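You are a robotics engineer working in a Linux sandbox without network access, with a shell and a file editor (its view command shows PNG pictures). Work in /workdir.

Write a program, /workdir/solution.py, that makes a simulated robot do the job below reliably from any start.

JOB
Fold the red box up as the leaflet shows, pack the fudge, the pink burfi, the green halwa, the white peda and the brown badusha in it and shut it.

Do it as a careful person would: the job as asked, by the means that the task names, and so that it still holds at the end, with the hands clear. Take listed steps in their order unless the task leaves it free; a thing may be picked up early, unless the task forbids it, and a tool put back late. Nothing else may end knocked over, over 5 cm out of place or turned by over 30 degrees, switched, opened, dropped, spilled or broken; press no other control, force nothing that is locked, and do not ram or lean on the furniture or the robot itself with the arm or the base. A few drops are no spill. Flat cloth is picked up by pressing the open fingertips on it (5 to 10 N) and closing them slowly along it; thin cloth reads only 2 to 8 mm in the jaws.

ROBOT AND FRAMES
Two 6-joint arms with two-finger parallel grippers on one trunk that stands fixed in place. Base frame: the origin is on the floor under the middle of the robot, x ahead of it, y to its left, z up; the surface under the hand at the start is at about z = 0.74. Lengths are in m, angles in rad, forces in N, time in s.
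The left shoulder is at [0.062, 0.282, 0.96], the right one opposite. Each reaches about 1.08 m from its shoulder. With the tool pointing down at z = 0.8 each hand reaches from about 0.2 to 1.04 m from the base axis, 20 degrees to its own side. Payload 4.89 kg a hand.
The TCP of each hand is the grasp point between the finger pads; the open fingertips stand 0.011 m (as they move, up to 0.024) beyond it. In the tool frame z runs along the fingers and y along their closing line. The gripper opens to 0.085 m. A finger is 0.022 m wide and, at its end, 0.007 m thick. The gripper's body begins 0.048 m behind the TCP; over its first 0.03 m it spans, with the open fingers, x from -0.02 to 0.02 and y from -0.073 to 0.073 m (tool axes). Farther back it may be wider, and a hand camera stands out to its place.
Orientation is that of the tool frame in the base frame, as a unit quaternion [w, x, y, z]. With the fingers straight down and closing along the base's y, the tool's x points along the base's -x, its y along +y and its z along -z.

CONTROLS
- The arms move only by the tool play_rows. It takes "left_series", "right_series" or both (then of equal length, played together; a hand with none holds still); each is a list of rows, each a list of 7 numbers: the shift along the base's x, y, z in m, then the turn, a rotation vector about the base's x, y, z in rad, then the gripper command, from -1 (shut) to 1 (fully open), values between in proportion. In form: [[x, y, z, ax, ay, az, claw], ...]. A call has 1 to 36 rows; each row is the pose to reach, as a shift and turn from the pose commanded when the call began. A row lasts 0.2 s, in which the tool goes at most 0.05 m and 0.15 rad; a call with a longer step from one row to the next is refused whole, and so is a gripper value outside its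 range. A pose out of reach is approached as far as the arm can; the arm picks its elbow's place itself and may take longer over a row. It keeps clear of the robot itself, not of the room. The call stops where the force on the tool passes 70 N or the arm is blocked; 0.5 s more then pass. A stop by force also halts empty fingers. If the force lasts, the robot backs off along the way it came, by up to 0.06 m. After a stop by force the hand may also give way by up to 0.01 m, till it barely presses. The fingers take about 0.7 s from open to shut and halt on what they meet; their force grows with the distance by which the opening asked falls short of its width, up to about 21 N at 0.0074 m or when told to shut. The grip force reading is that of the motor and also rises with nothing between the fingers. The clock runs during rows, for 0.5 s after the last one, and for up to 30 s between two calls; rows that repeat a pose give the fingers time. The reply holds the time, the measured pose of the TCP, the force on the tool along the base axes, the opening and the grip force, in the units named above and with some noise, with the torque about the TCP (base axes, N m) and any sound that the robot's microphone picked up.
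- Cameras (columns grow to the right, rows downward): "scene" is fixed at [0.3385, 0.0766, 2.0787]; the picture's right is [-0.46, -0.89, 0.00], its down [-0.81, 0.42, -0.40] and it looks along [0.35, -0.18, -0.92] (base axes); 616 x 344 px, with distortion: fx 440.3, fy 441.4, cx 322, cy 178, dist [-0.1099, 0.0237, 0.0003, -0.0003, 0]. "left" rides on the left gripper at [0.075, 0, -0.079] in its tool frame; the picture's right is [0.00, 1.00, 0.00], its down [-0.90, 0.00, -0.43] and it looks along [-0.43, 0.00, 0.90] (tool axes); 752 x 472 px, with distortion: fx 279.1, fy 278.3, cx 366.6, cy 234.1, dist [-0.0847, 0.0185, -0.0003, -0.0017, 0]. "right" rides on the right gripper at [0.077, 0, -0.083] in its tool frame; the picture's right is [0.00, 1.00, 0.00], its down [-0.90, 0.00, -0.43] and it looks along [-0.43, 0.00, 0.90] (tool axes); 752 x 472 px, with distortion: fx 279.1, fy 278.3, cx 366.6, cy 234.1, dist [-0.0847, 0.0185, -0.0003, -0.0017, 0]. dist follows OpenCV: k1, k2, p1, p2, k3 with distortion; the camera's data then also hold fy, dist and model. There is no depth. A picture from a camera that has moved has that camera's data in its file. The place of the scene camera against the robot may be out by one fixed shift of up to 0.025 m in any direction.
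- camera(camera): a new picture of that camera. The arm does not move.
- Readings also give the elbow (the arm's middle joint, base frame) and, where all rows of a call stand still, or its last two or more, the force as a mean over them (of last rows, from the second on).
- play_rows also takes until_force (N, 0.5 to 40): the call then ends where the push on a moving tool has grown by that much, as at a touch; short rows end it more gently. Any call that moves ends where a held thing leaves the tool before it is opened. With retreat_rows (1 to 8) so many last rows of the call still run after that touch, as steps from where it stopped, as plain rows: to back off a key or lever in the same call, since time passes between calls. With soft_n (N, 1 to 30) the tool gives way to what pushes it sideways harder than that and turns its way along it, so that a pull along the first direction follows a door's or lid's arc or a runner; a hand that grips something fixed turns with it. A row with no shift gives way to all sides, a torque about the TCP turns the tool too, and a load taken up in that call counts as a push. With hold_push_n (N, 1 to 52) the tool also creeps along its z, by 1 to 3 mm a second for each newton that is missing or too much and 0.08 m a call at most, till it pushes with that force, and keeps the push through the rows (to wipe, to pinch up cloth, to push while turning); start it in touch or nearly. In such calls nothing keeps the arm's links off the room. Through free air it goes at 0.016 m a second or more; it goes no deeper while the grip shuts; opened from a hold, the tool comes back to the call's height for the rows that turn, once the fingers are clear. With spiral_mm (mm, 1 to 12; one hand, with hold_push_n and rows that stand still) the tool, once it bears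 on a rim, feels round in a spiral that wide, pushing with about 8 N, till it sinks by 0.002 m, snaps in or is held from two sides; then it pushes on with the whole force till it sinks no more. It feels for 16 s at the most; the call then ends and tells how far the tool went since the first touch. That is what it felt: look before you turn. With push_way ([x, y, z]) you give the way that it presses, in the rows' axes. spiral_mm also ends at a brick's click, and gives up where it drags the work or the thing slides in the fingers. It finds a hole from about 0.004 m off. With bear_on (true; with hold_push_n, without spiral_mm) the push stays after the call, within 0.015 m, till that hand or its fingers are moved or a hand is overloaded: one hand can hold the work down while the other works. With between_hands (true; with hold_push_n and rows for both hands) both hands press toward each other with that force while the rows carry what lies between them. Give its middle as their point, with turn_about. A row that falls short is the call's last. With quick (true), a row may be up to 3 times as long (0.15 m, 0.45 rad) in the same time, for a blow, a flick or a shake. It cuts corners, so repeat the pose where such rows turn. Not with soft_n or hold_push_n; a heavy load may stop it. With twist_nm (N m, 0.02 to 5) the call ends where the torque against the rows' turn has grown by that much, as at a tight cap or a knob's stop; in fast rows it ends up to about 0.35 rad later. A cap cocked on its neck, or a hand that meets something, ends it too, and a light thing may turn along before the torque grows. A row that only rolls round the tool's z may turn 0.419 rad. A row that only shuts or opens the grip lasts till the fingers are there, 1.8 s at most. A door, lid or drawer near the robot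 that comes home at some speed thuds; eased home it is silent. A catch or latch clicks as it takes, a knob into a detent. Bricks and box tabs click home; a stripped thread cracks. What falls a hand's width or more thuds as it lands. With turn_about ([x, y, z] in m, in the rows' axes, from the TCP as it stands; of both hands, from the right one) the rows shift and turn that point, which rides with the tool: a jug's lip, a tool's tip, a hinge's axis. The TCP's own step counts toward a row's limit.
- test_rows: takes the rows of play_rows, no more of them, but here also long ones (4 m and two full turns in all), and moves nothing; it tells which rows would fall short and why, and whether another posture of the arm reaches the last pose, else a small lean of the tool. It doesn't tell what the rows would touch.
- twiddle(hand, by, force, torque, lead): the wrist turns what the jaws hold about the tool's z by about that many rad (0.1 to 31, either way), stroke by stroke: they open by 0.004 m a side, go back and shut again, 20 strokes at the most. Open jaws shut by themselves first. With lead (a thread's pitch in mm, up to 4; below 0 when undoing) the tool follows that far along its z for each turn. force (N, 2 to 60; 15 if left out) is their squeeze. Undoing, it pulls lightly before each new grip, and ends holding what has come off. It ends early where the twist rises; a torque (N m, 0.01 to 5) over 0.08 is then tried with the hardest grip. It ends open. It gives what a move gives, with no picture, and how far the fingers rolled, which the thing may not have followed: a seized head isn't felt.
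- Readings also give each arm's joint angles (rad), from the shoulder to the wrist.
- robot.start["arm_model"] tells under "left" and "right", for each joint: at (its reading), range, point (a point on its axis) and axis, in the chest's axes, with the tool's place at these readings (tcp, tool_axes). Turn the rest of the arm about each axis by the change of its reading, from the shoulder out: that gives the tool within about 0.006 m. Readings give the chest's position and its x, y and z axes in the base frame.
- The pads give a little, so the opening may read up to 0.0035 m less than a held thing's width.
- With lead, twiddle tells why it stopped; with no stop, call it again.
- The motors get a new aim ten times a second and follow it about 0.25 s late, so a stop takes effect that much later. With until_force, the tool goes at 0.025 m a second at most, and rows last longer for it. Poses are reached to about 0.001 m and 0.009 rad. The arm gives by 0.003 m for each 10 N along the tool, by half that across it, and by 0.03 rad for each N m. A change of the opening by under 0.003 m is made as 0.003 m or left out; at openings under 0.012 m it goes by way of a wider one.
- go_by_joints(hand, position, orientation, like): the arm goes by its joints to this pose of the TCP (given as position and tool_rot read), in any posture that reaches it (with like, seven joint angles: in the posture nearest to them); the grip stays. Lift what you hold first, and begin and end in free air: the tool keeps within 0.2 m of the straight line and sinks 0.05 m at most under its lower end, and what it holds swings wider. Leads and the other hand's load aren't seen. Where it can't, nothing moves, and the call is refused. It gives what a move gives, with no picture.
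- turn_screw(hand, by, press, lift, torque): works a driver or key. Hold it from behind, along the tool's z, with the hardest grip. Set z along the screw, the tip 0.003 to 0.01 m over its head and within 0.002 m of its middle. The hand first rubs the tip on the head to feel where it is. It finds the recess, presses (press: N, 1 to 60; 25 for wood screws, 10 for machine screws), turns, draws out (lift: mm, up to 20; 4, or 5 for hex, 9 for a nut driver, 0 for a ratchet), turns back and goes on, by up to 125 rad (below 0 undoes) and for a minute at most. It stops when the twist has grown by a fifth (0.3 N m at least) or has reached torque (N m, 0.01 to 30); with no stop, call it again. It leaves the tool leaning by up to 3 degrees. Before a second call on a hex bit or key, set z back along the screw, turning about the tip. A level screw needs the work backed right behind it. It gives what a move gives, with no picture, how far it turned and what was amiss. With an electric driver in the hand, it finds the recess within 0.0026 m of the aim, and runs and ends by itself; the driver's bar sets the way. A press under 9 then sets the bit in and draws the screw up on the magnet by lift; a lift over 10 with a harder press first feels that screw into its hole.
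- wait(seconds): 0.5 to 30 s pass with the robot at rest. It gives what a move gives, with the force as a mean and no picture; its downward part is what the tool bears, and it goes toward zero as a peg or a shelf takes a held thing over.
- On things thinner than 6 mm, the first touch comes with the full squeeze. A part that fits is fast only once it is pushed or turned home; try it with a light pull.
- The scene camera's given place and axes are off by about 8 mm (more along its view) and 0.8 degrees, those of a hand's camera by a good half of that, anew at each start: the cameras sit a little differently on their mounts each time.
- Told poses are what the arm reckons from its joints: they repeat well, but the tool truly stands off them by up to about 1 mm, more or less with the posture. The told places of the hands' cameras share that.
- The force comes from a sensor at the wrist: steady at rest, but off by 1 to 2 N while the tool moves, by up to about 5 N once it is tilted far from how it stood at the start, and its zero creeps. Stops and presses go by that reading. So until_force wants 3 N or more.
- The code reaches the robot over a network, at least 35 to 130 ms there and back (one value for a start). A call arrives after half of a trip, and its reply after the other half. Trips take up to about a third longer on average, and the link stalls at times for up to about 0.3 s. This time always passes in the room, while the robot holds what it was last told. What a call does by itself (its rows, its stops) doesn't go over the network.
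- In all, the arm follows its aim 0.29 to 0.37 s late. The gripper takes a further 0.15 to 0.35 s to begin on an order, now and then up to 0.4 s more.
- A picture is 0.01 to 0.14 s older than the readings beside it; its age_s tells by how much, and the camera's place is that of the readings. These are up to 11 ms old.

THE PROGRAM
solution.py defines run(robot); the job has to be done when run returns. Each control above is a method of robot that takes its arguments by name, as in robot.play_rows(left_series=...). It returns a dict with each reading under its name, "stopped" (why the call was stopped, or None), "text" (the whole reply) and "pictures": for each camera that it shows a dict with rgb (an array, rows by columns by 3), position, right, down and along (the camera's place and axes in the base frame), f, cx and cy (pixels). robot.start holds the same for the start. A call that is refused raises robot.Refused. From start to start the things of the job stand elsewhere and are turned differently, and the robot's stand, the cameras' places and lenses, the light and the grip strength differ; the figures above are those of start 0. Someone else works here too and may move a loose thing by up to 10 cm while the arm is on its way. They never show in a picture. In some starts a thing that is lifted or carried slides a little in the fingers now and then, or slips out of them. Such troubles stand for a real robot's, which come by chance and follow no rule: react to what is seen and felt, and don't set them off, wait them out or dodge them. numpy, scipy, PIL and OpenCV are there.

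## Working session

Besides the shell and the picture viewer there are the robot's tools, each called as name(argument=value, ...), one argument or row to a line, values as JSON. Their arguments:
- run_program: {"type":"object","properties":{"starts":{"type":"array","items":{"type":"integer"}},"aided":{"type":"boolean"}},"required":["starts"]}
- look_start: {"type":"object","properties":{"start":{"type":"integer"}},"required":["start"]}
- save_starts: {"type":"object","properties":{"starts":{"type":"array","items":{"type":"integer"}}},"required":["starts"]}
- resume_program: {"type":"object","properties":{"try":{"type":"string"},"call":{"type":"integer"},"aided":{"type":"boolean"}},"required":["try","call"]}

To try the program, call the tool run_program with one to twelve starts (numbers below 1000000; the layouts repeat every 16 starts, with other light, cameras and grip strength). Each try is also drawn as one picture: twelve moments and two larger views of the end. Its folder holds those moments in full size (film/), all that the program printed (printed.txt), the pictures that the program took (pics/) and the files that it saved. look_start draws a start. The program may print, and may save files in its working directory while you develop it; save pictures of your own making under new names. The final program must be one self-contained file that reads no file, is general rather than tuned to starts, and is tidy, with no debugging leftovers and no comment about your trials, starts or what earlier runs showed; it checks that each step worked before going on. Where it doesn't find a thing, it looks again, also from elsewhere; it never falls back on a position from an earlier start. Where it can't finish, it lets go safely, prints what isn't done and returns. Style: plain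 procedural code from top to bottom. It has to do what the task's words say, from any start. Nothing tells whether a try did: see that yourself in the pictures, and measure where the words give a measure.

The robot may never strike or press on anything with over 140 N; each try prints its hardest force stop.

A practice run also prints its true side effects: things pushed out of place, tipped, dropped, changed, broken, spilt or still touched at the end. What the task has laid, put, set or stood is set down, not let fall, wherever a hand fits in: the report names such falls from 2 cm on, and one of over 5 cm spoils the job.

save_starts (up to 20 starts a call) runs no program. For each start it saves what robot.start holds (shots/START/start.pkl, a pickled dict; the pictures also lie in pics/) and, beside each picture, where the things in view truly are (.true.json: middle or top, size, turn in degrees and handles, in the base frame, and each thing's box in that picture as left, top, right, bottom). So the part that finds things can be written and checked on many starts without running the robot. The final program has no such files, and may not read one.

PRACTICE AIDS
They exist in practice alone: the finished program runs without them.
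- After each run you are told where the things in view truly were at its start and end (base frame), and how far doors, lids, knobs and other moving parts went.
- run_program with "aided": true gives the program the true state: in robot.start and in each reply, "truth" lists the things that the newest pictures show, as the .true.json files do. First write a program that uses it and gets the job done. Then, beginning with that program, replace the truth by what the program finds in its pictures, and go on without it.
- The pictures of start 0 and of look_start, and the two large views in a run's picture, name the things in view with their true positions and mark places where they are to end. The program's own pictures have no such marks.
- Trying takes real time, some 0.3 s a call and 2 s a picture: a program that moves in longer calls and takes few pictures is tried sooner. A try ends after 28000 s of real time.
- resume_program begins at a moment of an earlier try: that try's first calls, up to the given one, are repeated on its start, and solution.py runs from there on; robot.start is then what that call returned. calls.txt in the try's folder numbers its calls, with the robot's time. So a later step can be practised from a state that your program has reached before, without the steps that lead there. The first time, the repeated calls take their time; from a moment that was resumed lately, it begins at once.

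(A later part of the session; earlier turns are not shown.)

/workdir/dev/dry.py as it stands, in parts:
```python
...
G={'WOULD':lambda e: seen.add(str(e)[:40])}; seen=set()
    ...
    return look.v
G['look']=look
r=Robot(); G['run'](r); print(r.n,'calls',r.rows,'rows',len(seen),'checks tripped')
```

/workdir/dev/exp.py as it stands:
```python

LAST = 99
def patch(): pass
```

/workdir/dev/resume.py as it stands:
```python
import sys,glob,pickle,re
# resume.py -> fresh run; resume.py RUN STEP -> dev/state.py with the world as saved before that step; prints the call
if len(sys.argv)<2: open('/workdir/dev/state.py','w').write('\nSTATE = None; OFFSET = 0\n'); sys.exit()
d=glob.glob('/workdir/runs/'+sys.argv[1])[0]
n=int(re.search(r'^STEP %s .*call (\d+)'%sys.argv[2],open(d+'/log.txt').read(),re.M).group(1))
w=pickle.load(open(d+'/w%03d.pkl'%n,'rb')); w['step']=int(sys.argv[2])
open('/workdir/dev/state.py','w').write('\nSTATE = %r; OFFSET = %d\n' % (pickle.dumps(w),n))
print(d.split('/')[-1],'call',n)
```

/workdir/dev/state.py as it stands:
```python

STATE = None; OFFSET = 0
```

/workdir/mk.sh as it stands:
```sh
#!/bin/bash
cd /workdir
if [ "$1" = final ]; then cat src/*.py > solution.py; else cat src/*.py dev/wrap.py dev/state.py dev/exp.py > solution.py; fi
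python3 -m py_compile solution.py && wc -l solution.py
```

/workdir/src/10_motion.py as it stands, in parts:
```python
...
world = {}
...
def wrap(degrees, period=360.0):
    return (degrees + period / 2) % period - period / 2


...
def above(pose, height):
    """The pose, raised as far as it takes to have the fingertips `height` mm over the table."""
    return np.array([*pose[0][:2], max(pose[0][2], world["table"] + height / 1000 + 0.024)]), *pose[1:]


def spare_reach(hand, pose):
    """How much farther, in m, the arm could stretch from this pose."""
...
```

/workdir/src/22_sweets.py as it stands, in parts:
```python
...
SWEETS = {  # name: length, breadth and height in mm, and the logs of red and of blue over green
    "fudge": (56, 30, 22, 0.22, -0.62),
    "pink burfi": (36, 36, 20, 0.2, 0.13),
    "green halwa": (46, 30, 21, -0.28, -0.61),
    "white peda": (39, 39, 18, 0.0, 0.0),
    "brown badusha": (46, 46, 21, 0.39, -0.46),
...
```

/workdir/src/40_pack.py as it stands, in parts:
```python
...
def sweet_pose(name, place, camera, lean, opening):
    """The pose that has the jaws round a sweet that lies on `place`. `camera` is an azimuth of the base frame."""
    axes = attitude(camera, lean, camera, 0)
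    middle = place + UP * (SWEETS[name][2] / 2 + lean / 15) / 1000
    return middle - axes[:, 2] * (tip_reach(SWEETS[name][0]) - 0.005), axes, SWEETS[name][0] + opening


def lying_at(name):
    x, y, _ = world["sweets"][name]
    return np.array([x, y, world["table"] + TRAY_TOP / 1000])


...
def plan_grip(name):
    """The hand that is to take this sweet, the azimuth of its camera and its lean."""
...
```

```bash
cd /workdir && cat src/30_fold.py
```

```text
# ---------------------------------------------------------------- folding

SHUT = -1


def persist(step, *arguments):
    """Do a step, which raises Trouble where it has not worked. After trouble let go, look and try it again."""
    for tries_left in (3, 2, 1, 0):
        try:
            return step(*arguments)
        except Trouble:
            if not tries_left:
                raise
            stand_back()
            look(*bent_creases())


def expect(name, angle, least):
    """Look whether the crease that was just bent, to spring back to `angle`, stands at `least` degrees or more."""
    world["bends"][name] = angle
    overlook(name, u=200.0 if PANELS[name][0] == "lid" else 60.0)
    if world["bends"][name] < least:
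        raise Trouble(f"the {name} stands at only {world['bends'][name]:.0f} degrees")


def leaning_in(hand, spot, least):
    """The pose with the shut fingertips just over a spot of the card, leaning to the shoulder as far as need be."""
    toward = SHOULDERS[hand] - on_box([*spot, 0])
    for lean in range(least, 41, 5):
        axes = attitude(180, lean, np.degrees(np.arctan2(toward[1], toward[0])), 0)
        pose = tips_at([*spot, 10 + tip_drop(axes)], axes)
        if spare_reach(hand, above(pose, 110)) > 0.03:
            break
    return pose


def slide_blank():
    """Drag the blank to its working place with one hand pressing on each end, unless it lies there."""
    for again in range(5):
        goal, start = world["place"], world["box"]
        if apart(start, goal) < 12 + 3 * again:
            return
        if world["holding"]:
            let_go()
        spots = {"left": (-162, 0), "right": max([(215, 0), (215, 50), (215, -50), (150, 50), (150, -50)],
                                                 key=lambda spot: min(off_edge(on_box([*spot, 0])), 0.04))}
        poses = {"left": leaning_in("left", spots["left"], 25), "right": leaning_in("right", spots["right"], 10)}
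        play({hand: [above(world[hand], 110), above(poses[hand], 110)] for hand in HANDS})
        look()
        if apart(start, world["box"]) > 15:
            continue
        for hand in HANDS:
            go(hand, poses[hand])
            if not feel(hand, -UP, 16):
                raise Trouble("no card under the sliding hand")
        look()
        held = {hand: tips(hand) * [1, 1, 0] for hand in HANDS}
        if any(np.hypot(*(held[hand][:2] - spots[hand])) > 20 for hand in HANDS):
            raise Trouble("the blank was moved")
        routes = {hand: [world[hand]] * 3 + [(world[hand][0] + on_box(held[hand], box) - on_box(held[hand]), *world[hand][1:])
                                             for box in way_round(goal, BLANK)] for hand in HANDS}
        play(routes, step=12, hold_push_n=7, push_way=push_way(-UP))
        play({hand: [shifted(hand, UP * 40), shifted(hand, UP * 110)] for hand in HANDS}, step=20)
        world["box"] = goal
        look()
    if apart(world["box"], world["place"]) > 35:
        raise Trouble("the blank does not slide to its working place")


def lay_out():
    duties = [("right", tips_at([55, 152, 30], attitude(-90))), ("right", tips_at([-85, 118, 85], attitude(0))),
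              ("left", tips_at([-60, 0, 80], rolling_axes(0))), ("left", tips_at([-50, 0, 110], attitude(-90, 35, 200)))]
    world["place"] = best_place(duties, [(-148, 148, 150), (-240, 340, 88)], np.arange(0.155, 0.11, -0.01), -0.19)
    slide_blank()
    calibrate()


def hold(hand, spot, axes, newtons=45.0):
    """Set the shut fingers on the card at `spot` and leave them pressing on it, unless they are there."""
    if world["holding"] == (hand, spot):
        return
    let_go()
    reach_for(hand, tips_at([*spot, 9 + tip_drop(axes)], axes))
    if not feel(hand, -UP, 14):
        raise Trouble("no card under the holding hand")
    bear_down(hand, newtons)
    world["holding"] = hand, spot
    look()
    if np.hypot(*(tips(hand)[:2] - spot)) > 15:
        raise Trouble("the box was moved")


def let_go():
    if world["holding"]:
        let_up(world["holding"][0])
    if world["pinching"]:
        set_jaws("left", 30)
        let_up("left", 60)
    world.update(holding=None, pinching=False)


def raise_edge(hand, hinge, out, length, axes, top=45.0, newtons=18.0):
    """Bend a flat flap up by `top` degrees by the friction of the fingers' back, pressed against its edge.

    The flap's crease runs through `hinge` (u, v), and it lies `length` mm from there toward the azimuth `out`.
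    """
    hinge, way = np.array([*hinge, 0.0]), heading(out)
    beside = hinge + way * (length + 10) + UP * tip_drop(axes)
    travel(hand, tips_at(beside + UP * 6, axes))
    if not feel(hand, -UP, 9, 3):
        move(hand, tips_at(beside - UP, axes), step=3)
    level = world[hand][0][2] - 0.0005
    feel(hand, -way, 9, 3)
    low = np.array([*world[hand][0][:2], level]), *world[hand][1:]
    move(hand, *[low] * 5, hold_push_n=newtons, push_way=push_way(-way - 0.1 * UP))
    angles = np.linspace(0, top, int(top / 10) + 2)
    for low, high in zip(angles, angles[1:]):
        if np.linalg.norm(force(hand)) < 0.5 * newtons:
            break
        middle = (low + high) / 2
        chord = (UP * cos(middle) - way * sin(middle)) * length * np.radians(high - low)
        move(hand, shifted(hand, chord), step=np.linalg.norm(chord) / 5, hold_push_n=newtons,
             push_way=push_way(-way * cos(middle) - UP * sin(middle)))
    move(hand, shifted(hand, way * (length * (1 - cos(top)) + 20)), step=8)


def over_fold(name, hinge, out, length, axes, end):
    """Sweep a raised flap over with the narrow side of the fingers, so far that it springs back to upright."""
    hinge, way = np.array([*hinge, 1.5]), heading(out)
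    travel("right", tips_at(hinge + way * (length + 20) + UP * 4, axes), 65)
    if world["bends"][name] < 30:
        world["bends"][name] = 20.0
        if not feel("right", -way, length * 0.3 + 9, 3):
            raise Trouble(f"the {name} did not come up")
        hinge = hinge + way * ((tips("right") - hinge) @ way - 11 - length * cos(20))
    route = []
    for angle in np.arange(20, 90, 7):
        across = length * cos(angle) + 11 - np.interp(angle, [20, 60], [2.0, -1.0])
        route.append(hinge + way * across + UP * max(1.5, length * sin(angle) - np.interp(angle, [20, 50], [15, 10])))
    for angle in np.linspace(90, end, 11):
        radius = length - 9
        corner = way * (radius * cos(angle) + 6.5 * sin(angle)) + UP * (radius * sin(angle) - 6.5 * cos(angle))
        route.append(hinge + corner + way * 6 - UP * 5)
    work("right", *[tips_at(point, axes) for point in route], step=8)
    back = route[:-12:-2] + [route[-11] + way * 25]
    move("right", *[tips_at(point, axes) for point in back], tips_at(back[-1] + UP * 40, axes), step=12)


def fold_side(side):
    name = SIDES[side] + " side"
    slide_blank()
    hold("left", (-50, 0), attitude(-90, 35, 200))
    if world["bends"][name] < 12:
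        raise_edge("right", (10, 76.5 * side), 90 * side, 51, attitude(0))
    over_fold(name, (55, 76.5 * side), 90 * side, 51, attitude(-90), 158)
    world["bends"].update({f"{SIDES[side]} {end} ear": -13.0 for end in ENDS.values()})
    expect(name, 72.0, 58)


def fold_ear(end, side):
    """Sweep the ear at this end (-1 front, 1 back) of this side (-1 near, 1 far) round into the box."""
    slide_blank()
    if end > 0:
        hold("left", (-50, 0), attitude(-90, 35, 200))
    else:
        hold("left", (-170, -45 * side), attitude(-90, 25, 195), 35)
    hinge, axes = np.array([78.5 * end, 76.5 * side, 20.0]), attitude(-90 if end > 0 else 0)
    route = [hinge + 40 * np.array([end * cos(angle), -side * sin(angle), 0]) for angle in np.linspace(-85, 145, 17)]
    travel("right", tips_at(route[0], axes), 85)
    work("right", *[tips_at(point, axes) for point in route], step=10)
    back = route[-2:7:-2]
    move("right", *[tips_at(point, axes) for point in back], tips_at(back[-1] + UP * 55, axes), step=15)
    expect(f"{SIDES[side]} {ENDS[end]} ear", 78.0, 55)


def rolling_axes(lean, back=24.0):
    """The left hand over the front wall: its jaws lie across the wall, and it leans by `lean` to the front."""
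    return turn(box_axes()[:, 1], -lean) @ attitude(-90, back, -90)


def rolling_pose(wall, top, inner, lean, slack, lever=31.0):
    """The pose in which one finger bears on the inner wall, when the front wall, the wall top and the inner wall
    have risen by these angles from the table. The other finger stands `slack` mm outside the front wall."""
    def forward(angle):
        return np.array([-cos(angle), 0, sin(angle)])

    hinge = np.array([-81.9, 0, 1.5])
    creases = np.cumsum([hinge + 50.9 * forward(wall), 6.9 * forward(top)], axis=0)
    normal, outward, across, shank = forward(inner - 90), forward(wall - 90), forward(180 - lean), forward(90 - lean)
    corners = [across * a + shank * b for a, b in ((0, 0), (6.5, 0), (13, 6.5))]
    pad = creases[1] + lever * forward(inner) + normal * (1.5 - min(normal @ corner for corner in corners))
    snug = max(*((pad - creases) @ across + 2), ((pad - hinge) @ outward - 2) / (across @ outward))
    opening = 0.0 if slack < 0 else float(np.clip(snug + slack, 0, 48))
    axes = rolling_axes(lean)
    return tips_at(pad - across * opening / 2 + UP * tip_drop(rolling_axes(0)), axes, opening)


def staged(stages):
    stages = np.array(stages, float)
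    return [rolling_pose(*[np.interp(at, range(len(stages)), column) for column in stages.T])
            for at in np.arange(0, len(stages) - 0.9, 0.5)]


def raise_front():
    """Lift the inner wall off the table, and push the front wall up by it so that its crease takes a set."""
    slide_blank()
    if not world["holding"] or world["holding"][0] == "left":
        let_go()
        travel("left", tips_at([-215, 0, 110], rolling_axes(0)))
    hold("right", (50, 15), attitude(0, 15, 0), 40)
    if world["bends"]["inner wall"] < 12:
        raise_edge("left", (-137, 0), 180, 51.5, rolling_axes(0), 56)
    go("left", shifted("left", [-20, 0, 0]), tips_at([-215, 0, 10], rolling_axes(30)))
    route = staged([(6, 14, 60, 30, SHUT), (25, 36, 88, 28, SHUT), (50, 61, 113, 25, SHUT), (72, 83, 135, 20, SHUT),
                    (82, 93, 145, 20, SHUT)])
    work("left", tips_at([-187, 0, 9], rolling_axes(30)), *route, step=6)
    work("left", *route[-3:1:-2], step=8)
    go("left", shifted("left", [-25, 0, 0]), rolling_pose(40, 42, 68, 30, 30))
    let_go()
    expect("front wall", 45.0, 25)
    world["bends"]["inner wall"] = 26.0


def roll_front():
    """Stand the front wall up, roll the inner wall over the ears and pinch it down.

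    The open right hand presses on both back ears meanwhile, which pulls the sides upright and holds the box.
    """
    reach_for("right", tips_at([84, 0, 70], attitude(0), FULL_OPEN))
    if not feel("right", -UP, 32, 7):
        raise Trouble("no back ears under the holding hand")
    bear_down("right", 18)
    world["holding"] = "right", "ears"
    world["bends"].update({"near side": 90.0, "far side": 90.0})
    look()
    route = staged([(40, 42, 68, 30, 30), (55, 65, 112, 30, 25), (75, 86, 140, 30, 20), (89, 101, 160, 30, 16),
                    (91, 104, 180, 30, 7), (91, 104, 195, 27, 2), (91, 105, 212, 20, 0), (90, 110, 232, 10, 0),
                    (90, 140, 252, 4, 0), (90, 180, 270, 0, 0)])
    if np.linalg.norm(world["left"][0] - route[0][0]) > 0.015:
        travel("left", route[0], 125)
    world["heard"] = ""
    work("left", *route, step=3, swing=2.5)
    set_jaws("left", 0)
    set_jaws("left", 15)
    work("left", tips_at([-78.5, -4, 11], rolling_axes(0), 15), step=4)
    set_jaws("left", 0)
    if not 7 < opening_of("left") < 12:
        raise Trouble("the inner wall did not roll over")
    world["pinching"] = True
    world["bends"].update({"front wall": 90.0, "wall top": 84.0, "inner wall": 96.0, "near front ear": 90.0, "far front ear": 90.0})
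    world["locked"] += ["front wall", "wall top", "inner wall", "near front ear", "far front ear"]
    let_up("right", 65)
    world["holding"] = None


def click_front():
    """Press the wall's top down beside the pinching hand, and loosen the pinch, till both tabs click into their slots."""
    pinch_front()
    look()
    for v, newtons in ((45, 25), (55, 32), (32, 40)):
        if world["heard"].count("click") >= 2:
            break
        travel("right", tips_at([tips("left")[0] - 0.3, v, 68], attitude(0, 30, 20)))
        if not feel("right", -UP, 16):
            raise Trouble("no wall top under the pressing hand")
        bear_down("right", newtons)
        for opening in (14, 0, 40):
            set_jaws("left", opening)
        let_up("right", 65)
        set_jaws("left", 0)
    if "click" not in world["heard"]:
        raise Trouble("the inner wall's tabs did not click home")


def pinch_front():
    """Take hold of the finished front wall with the left hand, unless it holds it."""
    if not world["pinching"]:
        let_go()
        park("right")
        reach_for("left", tips_at([-78.5, 0, 14], rolling_axes(0), 30))
        set_jaws("left", 0)
        world["pinching"] = True
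        look()
    if not 7 < opening_of("left") < 12 or abs(tips("left")[0] + 78.5) > 6:
        raise Trouble("the left hand has missed the front wall")


BOX = [(-85, 85, 80), (85, 330, 115)]


def drag_box():
    """Draw the box to its working place by its front wall, unless it stands there."""
    for _ in range(3):
        if apart(world["box"], world["place"]) < 20:
            return
        pinch_front()
        work("left", *[follow(world["left"], world["box"], box) for box in way_round(world["place"], BOX)], step=12, swing=2)
        world["box"] = world["place"]
        look()
    raise Trouble("the box does not come to its working place")


def bring_over():
    """Bring the box to where the left hand reaches its lid, and can pack it."""
    duties = [("left", tips_at([165, 0, 110], attitude(-90, 25, 220))), ("left", tips_at([0, 45, 70], attitude(-90, 20, -90))),
              ("right", tips_at([240, 135, 110], attitude(-90, 12, 0))), ("right", tips_at([46, 75, 75], attitude(0)))]
    views = overlook(u=200)
    note_tray(views)
    world["place"] = best_place(duties, [(-115, 85, 110), (85, 360, 145)], np.arange(0.145, 0.08, -0.01), -0.05)
    drag_box()


def hold_lid():
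    drag_box()
    if not world["holding"]:
        park("right")
    lean = 20 if spare_reach("left", tips_at([165, 0, 110], attitude(-90, 20, 220))) > 0.025 else 27
    hold("left", (165, 0), attitude(-90, lean, 220))


def fold_wing(side):
    name = SIDES[side] + " wing"
    hold_lid()
    if world["bends"][name] < 12:
        raise_edge("right", (235, 72 * side), 90 * side, 42.5, attitude(0, 10, 0))
    over_fold(name, (240, 72 * side), 90 * side, 42, attitude(-90, 12, 0), 178)
    expect(name, 91.0, 82)


def fold_flap():
    """The flap is bent only half way: its spring against the front wall is what keeps the lid shut."""
    hold_lid()
    if world["bends"]["flap"] < 12:
        raise_edge("right", (285, 0), 0, 42.5, attitude(-90))
    over_fold("flap", (285, 0), 0, 42.5, attitude(0), 100)
    expect("flap", 52.0, 38)


def crimp_ear(side):
    """Squeeze a back ear against its side, so that it no longer springs out over the back wall."""
    def jaws(u, outer, opening, z=20):
        return tips_at([u, side * (outer - max(opening, 10) / 2), z], attitude(0), opening)

    drag_box()
    pinch_front()
    route = [jaws(85, 84, 50), jaws(68, 84, 42), jaws(56, 81.5, 30), jaws(48, 79.5, 16)]
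    travel("right", jaws(112, 84, 50), 75)
    work("right", *route, *[jaws(46, 79.5, 0)] * 2, step=5)
    squeezed = 5.5 < opening_of("right") < 12
    work("right", *route[::-1], jaws(100, 84, 50), jaws(100, 84, 50, 75), step=8)
    if not squeezed:
        raise Trouble(f"the right hand has missed the {SIDES[side]} back ear")
    world["bends"][SIDES[side] + " back ear"] = 93.0


def swung(pose, hinge, angle):
    pivot, spin = on_box(hinge), turn(box_axes()[:, 1], -angle)
    return pivot + spin @ (pose[0] - pivot), spin @ pose[1], pose[2]


def raise_back_wall():
    """Swing the lid up by its near wing till the back wall stands against the ears, so that its crease takes a set."""
    drag_box()
    pinch_front()
    axes = attitude(0, 48, 0)
    grip = tips_at([215, -72, 18], axes, 30)
    travel("right", (grip[0] - axes[:, 2] * 0.05, axes, 30), 80)
    go("right", grip)
    set_jaws("right", 0)
    if not 1.5 < opening_of("right") < 5:
        raise Trouble("the right hand has missed the lid's wing")
    route = [(swung(world["right"], [81.9, 0, 1.5], angle)[0], attitude(0, 48 - min(angle, 0.7 * angle + 4), 0), 0.0)
             for angle in range(5, 91, 5)]
    work("right", *route, step=12)
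    work("right", *route[-2:9:-1], step=12)
    set_jaws("right", 30)
    park("right")
    world["bends"].update({"back wall": 33.0, "lid": 1.0})
    let_go()
    look("back wall", "lid")
    if world["bends"]["back wall"] < 20:
        raise Trouble("the back wall did not come up")


def seat_front():
    """Press the front wall's top level again, which rides up a little each time that the wall is pinched."""
    let_go()
    reach_for("left", tips_at([-77, 0, 66], rolling_axes(0, 15)), 80)
    if not feel("left", -UP, 14):
        raise Trouble("no wall top under the pressing hand")
    bear_down("left", 36)
    let_up("left", 35)
```

```bash
cd /workdir && python3 - <<'E'
s=open('dev/dry.py').read()
if "G['find_sweets']" not in s:
    s=s.replace("G['look']=look\n","G['look']=look\nfs=G['find_sweets']\nG['find_sweets']=lambda v,n,*a: (fs(v,n,*a) if len(n)>1 else 0) and []\n")
    s=s.replace("(fs(v,n,*a) if len(n)>1 else 0) and []","[fs(v,n,*a) if len(n)>1 else 0,[]][1]")
open('dev/dry.py','w').write(s)
E
time python3 dev/dry.py 1; cat v/t6.py; cat dev/lib.py
```

```text
The box is folded, packed and shut.
302 calls 2458 rows 3 checks tripped
exec(open('/workdir/dev/lib.py').read())
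for k in range(16):
    reset(); s = load(f'/workdir/shots/{k}/start.pkl'); T = shot_truth(k)
    views = [digest(c, s['pictures'][c]) for c in ('left', 'right', 'scene')]
    world['box']=pose_of(T['red box']); world['edge']=find_edge(views); ok=note_tray(views); t0=time.time()
    duties = [("left", tips_at([165, 0, 110], attitude(-90, 25, 220))), ("left", tips_at([0, 45, 70], attitude(-90, 20, -90))),
              ("right", tips_at([240, 135, 110], attitude(-90, 12, 0))), ("right", tips_at([46, 75, 75], attitude(0)))]
    Z=[(-115, 85, 110), (85, 360, 145)]
    p = best_place(duties, Z, np.arange(0.145, 0.08, -0.01), -0.05)
    line='%d %s d%.3f %s c%.0f'%(k, np.array(p), off_edge(p[:2]), [round(spare_reach(h,follow(q,world['box'],p))*1000) for h,q in duties], clearance(p,Z))
    world['box']=p
    for n in SWEETS:
        c,l=plan_grip(n); u,v,side,most=SLOTS[n]
        line+=' | %d %d (%d %d)'%(wrap(c),l,1000*spare_reach('left',above(sweet_pose(n,lying_at(n),c,l,0),45)),1000*spare_reach('left',above(sweet_pose(n,on_box([u,v,3]),p[2]+side,min(l,most),0),70)))
        world['sweets'][n]=(*on_box([u,v,0])[:2],p[2]+side+90)
    print(line)
import glob, pickle, json, time, sys
exec(''.join(open(f).read() for f in sorted(glob.glob('/workdir/src/*.py'))))
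np.set_printoptions(suppress=True, precision=2, linewidth=220)
def load(p): return pickle.load(open(p, 'rb'))
def reset():
    world.clear(); world.update(table=TABLE_Z, white={}, mounts={c: np.zeros(6) for c in ('left', 'right', 'scene')}, bends={n: 0.0 for n in PANELS}, heard="", locked=["base"])
def shot_truth(k):
    T = {}
    for cam in ('scene', 'left', 'right'):
        for t in json.load(open(f'/workdir/shots/{k}/pics/000_{cam}.true.json'))['things']: T[t['name']] = t
    return T
def pose_of(t): return (t['centre'][0], t['centre'][1], wrap(t['yaw'] + 90))
def overlay(view, box, bends, scale=1, marks=True):
    im = np.clip(view['tint'][:, :, ::-1] * 200, 0, 255).astype(np.uint8)
    im = cv2.resize(im, None, fx=scale, fy=scale, interpolation=cv2.INTER_CUBIC)
    fr = panel_frames(box, bends)
    for n in PANELS:
        for p in project(view, on_face(fr[n], RIMS[n][0], view['place'])):
            if np.abs(p).max() < 3000: cv2.circle(im, tuple(((p + .5) * scale - .5).round().astype(int).tolist()), 0 if scale < 2 else 1, (255, 255, 0), -1)
    if marks:
        for p in edge_marks(view, fr, 4)[2]: cv2.circle(im, tuple(((p + .5) * scale - .5).round().astype(int).tolist()), 1, (255, 0, 0), -1)
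    return im
real	0m10.262s
user	0m11.650s
sys	0m0.216s
```

```bash
cd /workdir && python3 - <<'E'
s=open('v/t6.py').read()
s=s.replace("c,l=plan_grip(n);","h,c,l=plan_grip(n);").replace("' | %d %d (%d %d)'%(wrap(c),l,1000*spare_reach('left',above(sweet_pose(n,lying_at(n),c,l,0),45)),1000*spare_reach('left',","' | %s %d %d (%d %d)'%(h[0],wrap(c),l,1000*spare_reach(h,above(sweet_pose(n,lying_at(n),c,l,0),45)),1000*spare_reach(h,")
s=s.replace("    world['box']=p\n","    world['box']=p\n    for n in SWEETS: world['sweets'][n]=(*T[n]['centre'][:2],T[n]['yaw'])\n")
open('v/t6.py','w').write(s)
E
python3 v/t6.py; python3 dev/resume.py && ./mk.sh
```

```text
0 [  0.74  -0.11 -91.  ] d0.145 [49, 88, 99, 118] c9 | l -169 0 (99 51) | l -176 0 (55 18) | l -170 3 (16 86) | l 158 15 (24 119) | l 158 27 (17 105)
1 [   0.76   -0.17 -104.5 ] d0.145 [23, 45, 155, 139] c3 | r 171 36 (20 299) | l 164 24 (16 28) | l 170 12 (23 37) | l 153 0 (24 40) | l 153 15 (147 25)
2 [  0.68  -0.2  -95.5 ] d0.145 [30, 73, 176, 207] c-3 | l -133 0 (127 37) | l -140 6 (130 21) | l -134 0 (97 66) | l -166 0 (83 68) | l 164 6 (82 25)
3 [  0.75  -0.05 -90.  ] d0.145 [85, 121, 85, 90] c56 | l 159 0 (222 82) | l 152 0 (166 51) | l 158 0 (111 107) | l 171 0 (55 115) | l 171 6 (27 69)
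4 [  0.73  -0.05 -94.  ] d0.145 [107, 138, 126, 113] c49 | l 143 0 (121 98) | l 136 0 (67 69) | l 142 0 (18 121) | l 155 12 (19 172) | l 155 24 (16 149)
5 [  0.73  -0.05 -91.5 ] d0.145 [103, 138, 114, 111] c5 | l 159 24 (24 185) | l 152 9 (22 94) | l 158 0 (36 124) | l 156 0 (92 133) | l 156 0 (148 62)
6 [  0.71  -0.05 -93.  ] d0.145 [116, 150, 135, 126] c62 | l -132 0 (97 111) | l -139 0 (74 80) | l -133 0 (38 134) | l -165 3 (22 156) | l -180 12 (23 120)
7 [  0.8   -0.05 -88.  ] d0.145 [40, 75, 21, 37] c125 | l -157 0 (116 37) | l -164 6 (97 23) | l -158 0 (19 62) | l 170 12 (26 108) | l 170 24 (20 86)
8 [  0.64  -0.05 -91.  ] d0.145 [164, 207, 198, 190] c78 | l 118 0 (303 169) | l 111 0 (270 135) | l 117 0 (244 197) | l 145 0 (206 200) | l 160 0 (174 134)
9 [  0.66  -0.05 -96.  ] d0.145 [163, 197, 209, 183] c53 | l 147 0 (169 157) | l 140 0 (114 127) | l 146 0 (62 180) | l 159 3 (21 203) | l 159 15 (21 178)
10 [  0.74  -0.1  -85.5 ] d0.145 [51, 97, 72, 108] c8 | l -160 27 (22 145) | l -167 12 (23 64) | l -161 0 (25 92) | l 167 0 (66 91) | l 152 0 (113 28)
11 [  0.64  -0.05 -88.5 ] d0.145 [161, 207, 186, 189] c146 | l 165 0 (276 170) | l 158 0 (219 135) | l 164 0 (164 199) | l 177 0 (108 200) | l 177 0 (54 136)
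12 [  0.8   -0.05 -90.  ] d0.145 [48, 81, 38, 45] c18 | l -119 0 (90 42) | l -126 3 (112 20) | l -120 0 (130 66) | l -152 0 (141 76) | l 163 3 (172 17)
13 [  0.71  -0.17 -94.5 ] d0.145 [33, 73, 145, 169] c9 | l -144 0 (31 37) | l -151 6 (79 21) | l -145 0 (98 64) | l -177 0 (121 68) | l 153 6 (181 24)
14 [  0.75  -0.11 -91.5 ] d0.145 [42, 80, 90, 108] c1 | l 82 0 (135 43) | l 75 3 (158 19) | l 81 0 (161 69) | l -131 0 (174 75) | l 169 3 (185 18)
15 [  0.74  -0.05 -85.  ] d0.145 [80, 124, 65, 90] c24 | l 79 0 (60 88) | l -108 0 (70 52) | l 78 0 (64 116) | l -134 0 (66 118) | l -179 0 (53 53)
1507 solution.py
```

run_program(
  starts=[16,17,20,19],
  aided=true,
)

```text
start 16: the program ran to its end; ended at 732 s after 445 calls; force stops 0; side effects: none; picture: runs/046_start16/film.png
truly, at the start (base frame, m): red box middle [0.729, -0.286, 0.741], turned 157.0 degrees; fudge middle [0.803, 0.066, 0.755], turned -79.0 degrees; red box inside top [0.729, -0.287, 0.743], turned 157.0 degrees; pink burfi middle [0.857, 0.08, 0.754], turned -86.0 degrees; green halwa middle [0.913, 0.082, 0.754], turned -80.0 degrees; white peda middle [0.968, 0.096, 0.753], turned -82.0 degrees; brown badusha middle [1.024, 0.098, 0.754], turned -82.0 degrees; red box right side middle [0.636, -0.245, 0.741], turned to -0.0 degrees (shut 90.0, open 0.0); red box right front ear middle [0.678, -0.147, 0.741], turned to -0.0 degrees (shut 90.0, open 0.0); red box right back ear middle [0.594, -0.344, 0.741], turned to 0.0 degrees (shut 90.0, open 0.0); red box front wall middle [0.772, -0.187, 0.741], turned to -0.0 degrees (shut 90.0, open 0.0); red box back wall middle [0.687, -0.384, 0.741], turned to -0.0 degrees (shut 90.0, open 0.0); red box right lid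 wing middle [0.561, -0.445, 0.741], turned to 0.0 degrees (shut 90.0, open 0.0); red box wall top middle [0.783, -0.161, 0.741], turned to -0.0 degrees (shut 90.0, open 0.0); red box inner wall middle [0.794, -0.134, 0.741], turned to -0.0 degrees (shut 90.0, open 0.0); red box lid middle [0.647, -0.478, 0.741], turned to -0.0 degrees (shut 90.0, open 0.0)
truly, at the end (base frame, m): red box middle [0.744, -0.106, 0.741], turned -180.0 degrees; red box inside top [0.744, -0.108, 0.743], turned -180.0 degrees; red box back wall middle [0.744, -0.189, 0.767], turned to 87.6 degrees (shut 90.0, open 0.0); red box lid middle [0.744, -0.113, 0.79], turned to 94.2 degrees (shut 90.0, open 0.0); red box wall top middle [0.743, -0.027, 0.793], turned to 90.0 degrees (shut 90.0, open 0.0); red box right lid wing middle [0.671, -0.111, 0.77], turned to 88.9 degrees (shut 90.0, open 0.0); red box left lid wing middle [0.816, -0.11, 0.77], turned to 89.2 degrees (shut 90.0, open 0.0); red box right side middle [0.667, -0.107, 0.767], turned to 89.6 degrees (shut 90.0, open 0.0); red box left side middle [0.82, -0.106, 0.767], turned to 89.7 degrees (shut 90.0, open 0.0); steel sweet tray middle [0.914, 0.085, 0.745], turned -82.0 degrees; red box front wall middle [0.743, -0.024, 0.767], turned to 89.4 degrees (shut 90.0, open 0.0); red box inner wall middle [0.743, -0.031, 0.767], turned to 89.2 degrees (shut 90.0, open 0.0); red box lid flap middle [0.743, -0.036, 0.767], turned to 85.5 degrees (shut 90.0, open 0.0); red box right front ear middle [0.696, -0.028, 0.767], turned to 89.6 degrees (shut 90.0, open 0.0); leaflet middle [1.047, -0.373, 0.873], turned -94.0 degrees
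truly, parts that move: red box right side turns from 90 (shut) to 0 (open) degrees: -0 at the start, -0 to 147.5 on the way, 89.6 at the end; red box right front ear turns from 90 (shut) to 0 (open) degrees: -0 at the start, -27.4 to 155.3 on the way, 89.6 at the end; red box right back ear turns from 90 (shut) to 0 (open) degrees: 0 at the start, -27.4 to 172 on the way, 89.5 at the end; red box front wall turns from 90 (shut) to 0 (open) degrees: -0 at the start, -0.1 to 90.7 on the way, 89.4 at the end; red box back wall turns from 90 (shut) to 0 (open) degrees: -0 at the start, -0.6 to 90.5 on the way, 87.6 at the end; red box right lid wing turns from 90 (shut) to 0 (open) degrees: 0 at the start, 0 to 172 on the way, 88.9 at the end; red box wall top turns from 90 (shut) to 0 (open) degrees: -0 at the start, -0.1 to 91.2 on the way, 90 at the end; red box inner wall turns from 90 (shut) to 0 (open) degrees: -0 at the start, -0 to 136.4 on the way, 89.2 at the end
The box is folded, packed and shut.

start 17: the program ran to its end; ended at 883 s after 532 calls; force stops 0; side effects: none; picture: runs/046_start17/film.png
truly, at the start (base frame, m): red box middle [0.839, -0.295, 0.741], turned -170.0 degrees; fudge middle [1.007, -0.049, 0.755], turned 81.0 degrees; red box inside top [0.839, -0.297, 0.743], turned -170.0 degrees; pink burfi middle [0.951, -0.044, 0.754], turned 74.0 degrees; green halwa middle [0.898, -0.026, 0.754], turned 80.0 degrees; white peda middle [0.842, -0.021, 0.753], turned 78.0 degrees; brown badusha middle [0.788, -0.004, 0.754], turned 78.0 degrees; red box right back ear middle [0.756, -0.417, 0.741], turned to 0.0 degrees (shut 90.0, open 0.0); red box right side middle [0.738, -0.312, 0.741], turned to -0.0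 degrees (shut 90.0, open 0.0); red box right lid wing middle [0.784, -0.52, 0.741], turned to 0.0 degrees (shut 90.0, open 0.0); red box right front ear middle [0.72, -0.206, 0.741], turned to -0.0 degrees (shut 90.0, open 0.0); red box back wall middle [0.856, -0.401, 0.741], turned to -0.0 degrees (shut 90.0, open 0.0); red box lid middle [0.873, -0.501, 0.741], turned to 0.0 degrees (shut 90.0, open 0.0); red box front wall middle [0.821, -0.189, 0.741], turned to -0.0 degrees (shut 90.0, open 0.0); red box lid flap middle [0.89, -0.597, 0.741], turned to 0.0 degrees (shut 90.0, open 0.0); red box wall top middle [0.816, -0.161, 0.741], turned to -0.0 degrees (shut 90.0, open 0.0)
truly, at the end (base frame, m): red box middle [0.754, -0.163, 0.741], turned 166.0 degrees; red box inside top [0.753, -0.165, 0.743], turned 166.0 degrees; red box lid middle [0.752, -0.17, 0.791], turned to 93.8 degrees (shut 90.0, open 0.0); red box back wall middle [0.734, -0.243, 0.767], turned to 87.6 degrees (shut 90.0, open 0.0); red box left lid wing middle [0.823, -0.185, 0.771], turned to 89.2 degrees (shut 90.0, open 0.0); red box right lid wing middle [0.682, -0.15, 0.771], turned to 89.3 degrees (shut 90.0, open 0.0); red box left side middle [0.828, -0.182, 0.767], turned to 89.5 degrees (shut 90.0, open 0.0); red box wall top middle [0.772, -0.087, 0.793], turned to 89.6 degrees (shut 90.0, open 0.0); red box right side middle [0.679, -0.145, 0.767], turned to 89.9 degrees (shut 90.0, open 0.0); red box lid flap middle [0.77, -0.095, 0.768], turned to 86.0 degrees (shut 90.0, open 0.0); red box inner wall middle [0.772, -0.091, 0.767], turned to 89.6 degrees (shut 90.0, open 0.0); red box front wall middle [0.773, -0.084, 0.767], turned to 89.4 degrees (shut 90.0, open 0.0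); steel sweet tray middle [0.896, -0.029, 0.745], turned 78.0 degrees
truly, parts that move: red box right back ear turns from 90 (shut) to 0 (open) degrees: 0 at the start, -27.9 to 172 on the way, 89.5 at the end; red box right side turns from 90 (shut) to 0 (open) degrees: -0 at the start, -0 to 147.7 on the way, 89.9 at the end; red box right lid wing turns from 90 (shut) to 0 (open) degrees: 0 at the start, 0 to 172 on the way, 89.3 at the end; red box right front ear turns from 90 (shut) to 0 (open) degrees: -0 at the start, -28 to 156.4 on the way, 89.6 at the end; red box back wall turns from 90 (shut) to 0 (open) degrees: -0 at the start, -1.4 to 90.5 on the way, 87.6 at the end; red box lid turns from 90 (shut) to 0 (open) degrees: 0 at the start, 0 to 93.8 on the way, 93.8 at the end; red box front wall turns from 90 (shut) to 0 (open) degrees: -0 at the start, -0.2 to 90.7 on the way, 89.4 at the end; red box lid flap turns from 90 (shut) to 0 (open) degrees: 0 at the start, 0 to 101.4 on the way, 86 at the end
The box is folded, packed and shut.

start 20: the program ran to its end; ended at 782 s after 477 calls; force stops 0; side effects: none; picture: runs/046_start20/film.png
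truly, at the start (base frame, m): red box middle [0.741, -0.166, 0.741], turned 162.0 degrees; fudge middle [0.838, 0.23, 0.755], turned -127.0 degrees; red box inside top [0.741, -0.167, 0.743], turned 162.0 degrees; pink burfi middle [0.885, 0.198, 0.754], turned -134.0 degrees; green halwa middle [0.924, 0.158, 0.754], turned -128.0 degrees; white peda middle [0.97, 0.126, 0.753], turned -130.0 degrees; brown badusha middle [1.009, 0.085, 0.754], turned -130.0 degrees; red box right back ear middle [0.612, -0.237, 0.741], turned to 0.0 degrees (shut 90.0, open 0.0); red box back wall middle [0.709, -0.268, 0.741], turned to -0.0 degrees (shut 90.0, open 0.0); red box right side middle [0.644, -0.135, 0.741], turned to -0.0 degrees (shut 90.0, open 0.0); red box right lid wing middle [0.59, -0.341, 0.741], turned to 0.0 degrees (shut 90.0, open 0.0); red box lid middle [0.678, -0.365, 0.741], turned to 0.0 degrees (shut 90.0, open 0.0); red box left back ear middle [0.806, -0.298, 0.741], turned to 0.0 degrees (shut 90.0, open 0.0); red box left side middle [0.839, -0.197, 0.741], turned to -0.0 degrees (shut 90.0, open 0.0); red box right front ear middle [0.676, -0.033, 0.741], turned to -0.0 degrees (shut 90.0, open 0.0); red box front wall middle [0.773, -0.064, 0.741], turned to -0.0 degrees (shut 90.0, open 0.0)
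truly, at the end (base frame, m): red box inside top [0.725, -0.047, 0.743], turned 177.0 degrees; red box wall top middle [0.729, 0.033, 0.793], turned to 88.0 degrees (shut 90.0, open 0.0); red box back wall middle [0.722, -0.128, 0.767], turned to 87.6 degrees (shut 90.0, open 0.0); red box front wall middle [0.729, 0.036, 0.767], turned to 89.4 degrees (shut 90.0, open 0.0); red box inner wall middle [0.729, 0.029, 0.768], turned to 91.2 degrees (shut 90.0, open 0.0); red box lid flap middle [0.729, 0.025, 0.766], turned to 85.4 degrees (shut 90.0, open 0.0); red box lid middle [0.725, -0.053, 0.79], turned to 94.3 degrees (shut 90.0, open 0.0); steel sweet tray middle [0.926, 0.159, 0.745], turned -130.0 degrees; red box left lid wing middle [0.797, -0.053, 0.77], turned to 89.2 degrees (shut 90.0, open 0.0); red box left side middle [0.802, -0.049, 0.767], turned to 89.6 degrees (shut 90.0, open 0.0); red box right lid wing middle [0.653, -0.047, 0.77], turned to 89.4 degrees (shut 90.0, open 0.0); red box right side middle [0.649, -0.042, 0.767], turned to 90.8 degrees (shut 90.0, open 0.0)
truly, parts that move: red box right back ear turns from 90 (shut) to 0 (open) degrees: 0 at the start, -27.9 to 172 on the way, 89.5 at the end; red box back wall turns from 90 (shut) to 0 (open) degrees: -0 at the start, -0.7 to 90.5 on the way, 87.6 at the end; red box right side turns from 90 (shut) to 0 (open) degrees: -0 at the start, -0 to 147.6 on the way, 90.8 at the end; red box right lid wing turns from 90 (shut) to 0 (open) degrees: 0 at the start, 0 to 172 on the way, 89.4 at the end; red box lid turns from 90 (shut) to 0 (open) degrees: 0 at the start, 0 to 94.3 on the way, 94.3 at the end; red box left back ear turns from 90 (shut) to 0 (open) degrees: 0 at the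 start, -23.3 to 172 on the way, 90.9 at the end; red box left side turns from 90 (shut) to 0 (open) degrees: -0 at the start, -0 to 145.9 on the way, 89.6 at the end; red box right front ear turns from 90 (shut) to 0 (open) degrees: -0 at the start, -27.9 to 153.6 on the way, 89.6 at the end
The box is folded, packed and shut.

start 19: the program ran to its end; ended at 691 s after 413 calls; force stops 0; side effects: wr fudge broken; picture: runs/046_start19/film.png
truly, at the start (base frame, m): red box middle [0.792, -0.128, 0.741], turned -160.0 degrees; fudge middle [0.74, 0.254, 0.755], turned -111.0 degrees; red box inside top [0.793, -0.13, 0.743], turned -160.0 degrees; pink burfi middle [0.794, 0.237, 0.754], turned -118.0 degrees; green halwa middle [0.843, 0.208, 0.754], turned -112.0 degrees; white peda middle [0.896, 0.191, 0.753], turned -114.0 degrees; brown badusha middle [0.945, 0.163, 0.754], turned -114.0 degrees; red box right side middle [0.696, -0.163, 0.741], turned to -0.0 degrees (shut 90.0, open 0.0); red box right front ear middle [0.659, -0.062, 0.741], turned to -0.0 degrees (shut 90.0, open 0.0); red box right back ear middle [0.733, -0.263, 0.741], turned to 0.0 degrees (shut 90.0, open 0.0); red box front wall middle [0.755, -0.027, 0.741], turned to -0.0 degrees (shut 90.0, open 0.0); red box wall top middle [0.745, 0.0, 0.741], turned to -0.0 degrees (shut 90.0, open 0.0); red box back wall middle [0.829, -0.229, 0.741], turned to -0.0 degrees (shut 90.0, open 0.0); red box inner wall middle [0.735, 0.027, 0.741], turned to 0.0 degrees (shut 90.0, open 0.0); red box right lid wing middle [0.779, -0.359, 0.741], turned to 0.0 degrees (shut 90.0, open 0.0); steel sweet tray middle [0.845, 0.211, 0.745], turned -114.0 degrees
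truly, at the end (base frame, m): red box middle [0.753, -0.051, 0.741], turned -180.0 degrees; fudge middle [0.74, 0.253, 0.755], turned -112.0 degrees; red box inside top [0.753, -0.052, 0.743], turned -180.0 degrees; pink burfi middle [0.794, 0.237, 0.754], turned -118.0 degrees; green halwa middle [0.843, 0.208, 0.754], turned -112.0 degrees; white peda middle [0.896, 0.191, 0.753], turned -114.0 degrees; brown badusha middle [0.945, 0.163, 0.754], turned -114.0 degrees; red box lid flap middle [0.755, -0.302, 0.88], turned to 43.2 degrees (shut 90.0, open 0.0); red box right lid wing middle [0.683, -0.228, 0.832], turned to 89.9 degrees (shut 90.0, open 0.0); red box left lid wing middle [0.827, -0.227, 0.832], turned to 90.4 degrees (shut 90.0, open 0.0); red box lid middle [0.755, -0.237, 0.814], turned to 3.5 degrees (shut 90.0, open 0.0); red box wall top middle [0.753, 0.028, 0.793], turned to 88.6 degrees (shut 90.0, open 0.0); red box front wall middle [0.753, 0.031, 0.767], turned to 89.4 degrees (shut 90.0, open 0.0); steel sweet tray middle [0.845, 0.211, 0.745], turned -114.0 degrees; red box right back ear middle [0.706, -0.128, 0.767], turned to 91.6 degrees (shut 90.0, open 0.0); red box back wall middle [0.754, -0.154, 0.755], turned to 32.8 degrees (shut 90.0, open 0.0)
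truly, parts that move: red box right side turns from 90 (shut) to 0 (open) degrees: -0 at the start, -0 to 147.8 on the way, 89.7 at the end; red box right front ear turns from 90 (shut) to 0 (open) degrees: -0 at the start, -28.2 to 154.2 on the way, 89.6 at the end; red box right back ear turns from 90 (shut) to 0 (open) degrees: 0 at the start, -28.2 to 172 on the way, 91.6 at the end; red box front wall turns from 90 (shut) to 0 (open) degrees: -0 at the start, -0.1 to 90.7 on the way, 89.4 at the end; red box wall top turns from 90 (shut) to 0 (open) degrees: -0 at the start, -0.1 to 90 on the way, 88.6 at the end; red box back wall turns from 90 (shut) to 0 (open) degrees: -0 at the start, -0.5 to 32.8 on the way, 32.8 at the end; red box inner wall turns from 90 (shut) to 0 (open) degrees: 0 at the start, 0 to 138.9 on the way, 90.6 at the end; red box right lid wing turns from 90 (shut) to 0 (open) degrees: 0 at the start, 0 to 172 on the way, 89.9 at the end
Stopped, since the fingers have missed the fudge. Not done: packing the fudge, packing the pink burfi, packing the green halwa, packing the white peda, packing the brown badusha, shutting the lid.
```

```bash
cd /workdir && ./lg s 046; awk '/^STEP 18/,0' runs/046_start19/log.txt | cut -c1-170 | head -90
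```

```text
== /workdir/runs/046_start16
206 t332 set_jaws<click_front l(-79.1 -3.9 15.3) F(-0.3 0.7 -0.4) w40.0 g0.0 IW=98 WT=81 LS=89 RS=89 heard: click, click
The box is folded, packed and shut.
== /workdir/runs/046_start17
  !! TROUBLE the far side did not come up
277 t440 set_jaws<click_front l(-78.0 -4.8 15.7) F(0.8 -0.6 -1.4) w40.0 g0.0 box=(-1 1 2 y-0 t0) IW=97 WT=82 LS=89 RS=89 heard: click, click
  !! TROUBLE the brown badusha slipped out of the fingers
The box is folded, packed and shut.
== /workdir/runs/046_start19
235 t384 set_jaws<click_front l(-78.5 -4.8 13.2) F(-0.8 -2.4 1.4) w40.0 g0.1 box=(-0 1 2 y-0 t0) IW=96 WT=84 LS=89 RS=89 heard: click, click
  !! TROUBLE the fingers have missed the fudge
  !! TROUBLE the fingers have missed the fudge
  !! TROUBLE the fingers have missed the fudge
  !! FAILED the fingers have missed the fudge
  !! TROUBLE the fingers have missed the fudge
Stopped, since the fingers have missed the fudge. Not done: packing the fudge, packing the pink burfi, packing the green halwa, packing the white peda, packing the brown badusha, shutting the lid.
== /workdir/runs/046_start20
233 t368 set_jaws<click_front l(-78.5 -4.0 13.0) F(0.1 0.5 0.9) w39.9 g0.0 IW=97 WT=83 LS=89 RS=89 heard: click, click
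The box is folded, packed and shut.
STEP 18 pack_sweet fudge call 353 cpu 32
354 t611 hover_over<pack_sweet l(-304.2 -12.1 66.3) F(1.1 -0.3 1.1) w68.0 g0.0 
  SWEET fudge err(0.0 0.0 y-2) at(-304 -14 15 t0) 
357 t612 pack_sweet<persist l(-304.4 -12.9 65.7) F(0.8 -0.1 0.6) w68.0 g0.0 
358 t615 pack_sweet<persist l(-304.7 -13.6 13.4) F(0.5 -0.2 1.1) w68.0 g0.0 
359 t616 set_jaws<grip_lightly l(-304.7 -13.6 11.4) F(0.7 -0.4 1.2) w58.8 g0.1 
360 t618 set_jaws<grip_lightly l(-304.6 -13.6 9.5) F(0.8 0.1 0.9) w54.4 g0.0 STOP 1 (left hand): the held thing left the tool; the commanded pose is now the measured one
361 t620 set_jaws<grip_lightly l(-304.6 -13.6 10.7) F(0.8 0.1 1.0) w59.6 g0.0 
362 t621 set_jaws<grip_lightly l(-304.6 -13.7 9.6) F(0.8 -0.1 0.8) w54.4 g0.0 
363 t622 set_jaws<grip_lightly l(-304.6 -13.6 10.6) F(0.8 -0.0 0.8) w59.6 g0.0 
364 t624 set_jaws<grip_lightly l(-304.6 -13.7 9.4) F(1.0 -0.0 0.6) w53.6 g0.0 
  !! TROUBLE the fingers have missed the fudge
365 t626 stand_back<stand_back l(-304.4 -14.0 244.3) F(1.3 -0.4 -0.6) w53.6 g0.1 r(300.2 -40.0 239.2) F(-0.1 0.8 -0.3) BW=33 
366 t628 stand_back<stand_back l(-220.4 46.1 355.8) F(0.6 -0.0 0.3) r(219.0 -14.8 355.4) F(0.2 0.5 -0.7) 
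  LOOK n757 s0.005 err(0.5 -0.1 y-0.4) BW 34/33 LID 3/4 FLAP 41/43 RW 86/90 LW 90/90 RS 87/90 LS 87/90 RBE 99/92 LBE 92/91 
370 t632 park<hover_over r(299.6 -40.3 239.2) F(0.4 0.6 -0.4) box=(1 -0 1 y-0 t0) 
371 t634 hover_over<pack_sweet l(-305.3 -11.0 65.1) F(0.9 -0.1 0.6) w68.0 g0.1 
  SWEET fudge err(0.0 -1.0 y-1) at(-305 -11 15 t0) 
374 t636 pack_sweet<persist l(-303.6 -10.7 65.2) F(0.7 -0.0 0.1) w68.0 g0.1 
375 t638 pack_sweet<persist l(-303.8 -11.4 12.2) F(1.2 -0.1 1.0) w68.0 g0.1 
376 t640 set_jaws<grip_lightly l(-303.8 -11.5 10.0) F(1.1 -0.0 1.1) w58.8 g0.0 
377 t641 set_jaws<grip_lightly l(-303.8 -11.5 9.3) F(0.9 -0.0 1.0) w54.8 g0.1 
378 t642 set_jaws<grip_lightly l(-303.8 -11.5 10.0) F(1.0 -0.0 0.9) w58.8 g0.0 
379 t644 set_jaws<grip_lightly l(-303.8 -11.5 9.1) F(1.1 -0.2 1.2) w54.0 g0.0 
  !! TROUBLE the fingers have missed the fudge
380 t646 stand_back<stand_back l(-303.6 -11.4 244.1) F(1.1 -0.2 0.3) w54.0 g0.1 r(299.7 -40.2 239.1) F(0.1 -0.1 -0.5) 
381 t648 stand_back<stand_back l(-220.4 48.2 355.5) F(1.0 -0.2 -0.1) r(218.7 -14.6 355.7) F(0.6 0.4 -0.5) 
  LOOK n729 s0.005 err(0.6 -0.1 y-0.4) BW 34/33 LID 3/4 FLAP 40/43 RW 87/90 LW 90/90 RS 87/90 LS 87/90 RBE 101/92 LBE 93/91 
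385 t651 park<hover_over r(299.6 -40.0 239.0) F(0.4 0.4 0.0) 
386 t654 hover_over<pack_sweet l(-303.7 -11.1 65.0) F(0.6 -0.6 0.7) w67.6 g0.1 
  SWEET fudge err(0.5 -1.0 y0) at(-304 -11 15 t0) 
389 t655 pack_sweet<persist l(-303.6 -11.1 65.1) F(0.4 -0.3 0.9) w67.6 g0.0 
390 t658 pack_sweet<persist l(-303.7 -11.1 11.7) F(0.9 0.3 0.5) w67.6 g0.1 
391 t660 set_jaws<grip_lightly l(-303.7 -11.1 9.7) F(0.7 0.5 0.6) w58.8 g0.0 
392 t661 set_jaws<grip_lightly l(-303.7 -11.1 8.9) F(0.6 0.3 0.6) w54.8 g0.0 
393 t662 set_jaws<grip_lightly l(-303.6 -11.1 10.9) F(1.3 0.5 0.1) w58.8 g0.0 
394 t664 set_jaws<grip_lightly l(-303.7 -11.1 8.8) F(1.2 0.1 0.4) w54.0 g0.0 
  !! TROUBLE the fingers have missed the fudge
395 t666 stand_back<stand_back l(-303.8 -10.9 244.2) F(1.0 -0.2 -0.2) w54.0 g0.1 r(299.4 -39.9 239.2) F(0.0 0.2 -0.1) 
396 t668 stand_back<stand_back l(-220.1 47.5 355.8) F(0.9 -0.1 0.1) r(219.1 -15.1 354.9) F(0.4 -0.1 -0.3) 
  LOOK n773 s0.004 err(0.6 -0.2 y-0.4) BW 34/33 LID 2/4 FLAP 40/43 RW 87/90 LW 90/90 RS 87/90 LS 87/90 RBE 105/92 LBE 92/91 
400 t671 park<hover_over r(300.1 -39.8 240.8) F(-0.2 0.2 0.6) 
401 t674 hover_over<pack_sweet l(-303.4 -11.3 65.4) F(1.0 -0.2 0.5) w68.4 g0.1 
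  SWEET fudge err(0.0 -1.5 y-1) at(-304 -11 15 t0) 
404 t675 pack_sweet<persist l(-303.4 -11.2 65.7) F(1.2 -0.1 1.1) w68.4 g0.0 
405 t678 pack_sweet<persist l(-303.5 -11.1 12.3) F(1.0 -0.4 0.6) w68.4 g0.0 
406 t680 set_jaws<grip_lightly l(-303.5 -11.1 10.0) F(1.0 -0.4 0.7) w59.2 g0.1 
407 t681 set_jaws<grip_lightly l(-303.5 -11.1 9.1) F(0.8 -0.4 0.5) w54.4 g0.0 
408 t682 set_jaws<grip_lightly l(-303.5 -11.1 10.0) F(1.0 -0.3 0.7) w59.2 g0.1 
409 t683 set_jaws<grip_lightly l(-303.5 -11.1 9.1) F(1.1 -0.5 0.8) w54.4 g0.1 
410 t685 set_jaws<grip_lightly l(-303.5 -11.1 10.0) F(1.1 -0.4 0.5) w59.2 g0.0 
411 t686 set_jaws<grip_lightly l(-303.5 -11.1 8.8) F(1.2 -0.6 0.7) w53.2 g0.1 
  !! FAILED the fingers have missed the fudge
  !! TROUBLE the fingers have missed the fudge
412 t689 stand_back<stand_back l(-303.2 -11.6 244.4) F(1.0 0.4 0.4) w53.2 g0.0 r(300.1 -39.7 240.7) F(0.2 0.4 -0.1) 
413 t690 stand_back<stand_back l(-220.4 47.5 355.4) F(1.2 -0.1 0.4) r(219.7 -14.7 356.1) F(0.0 0.0 -0.6) 
```

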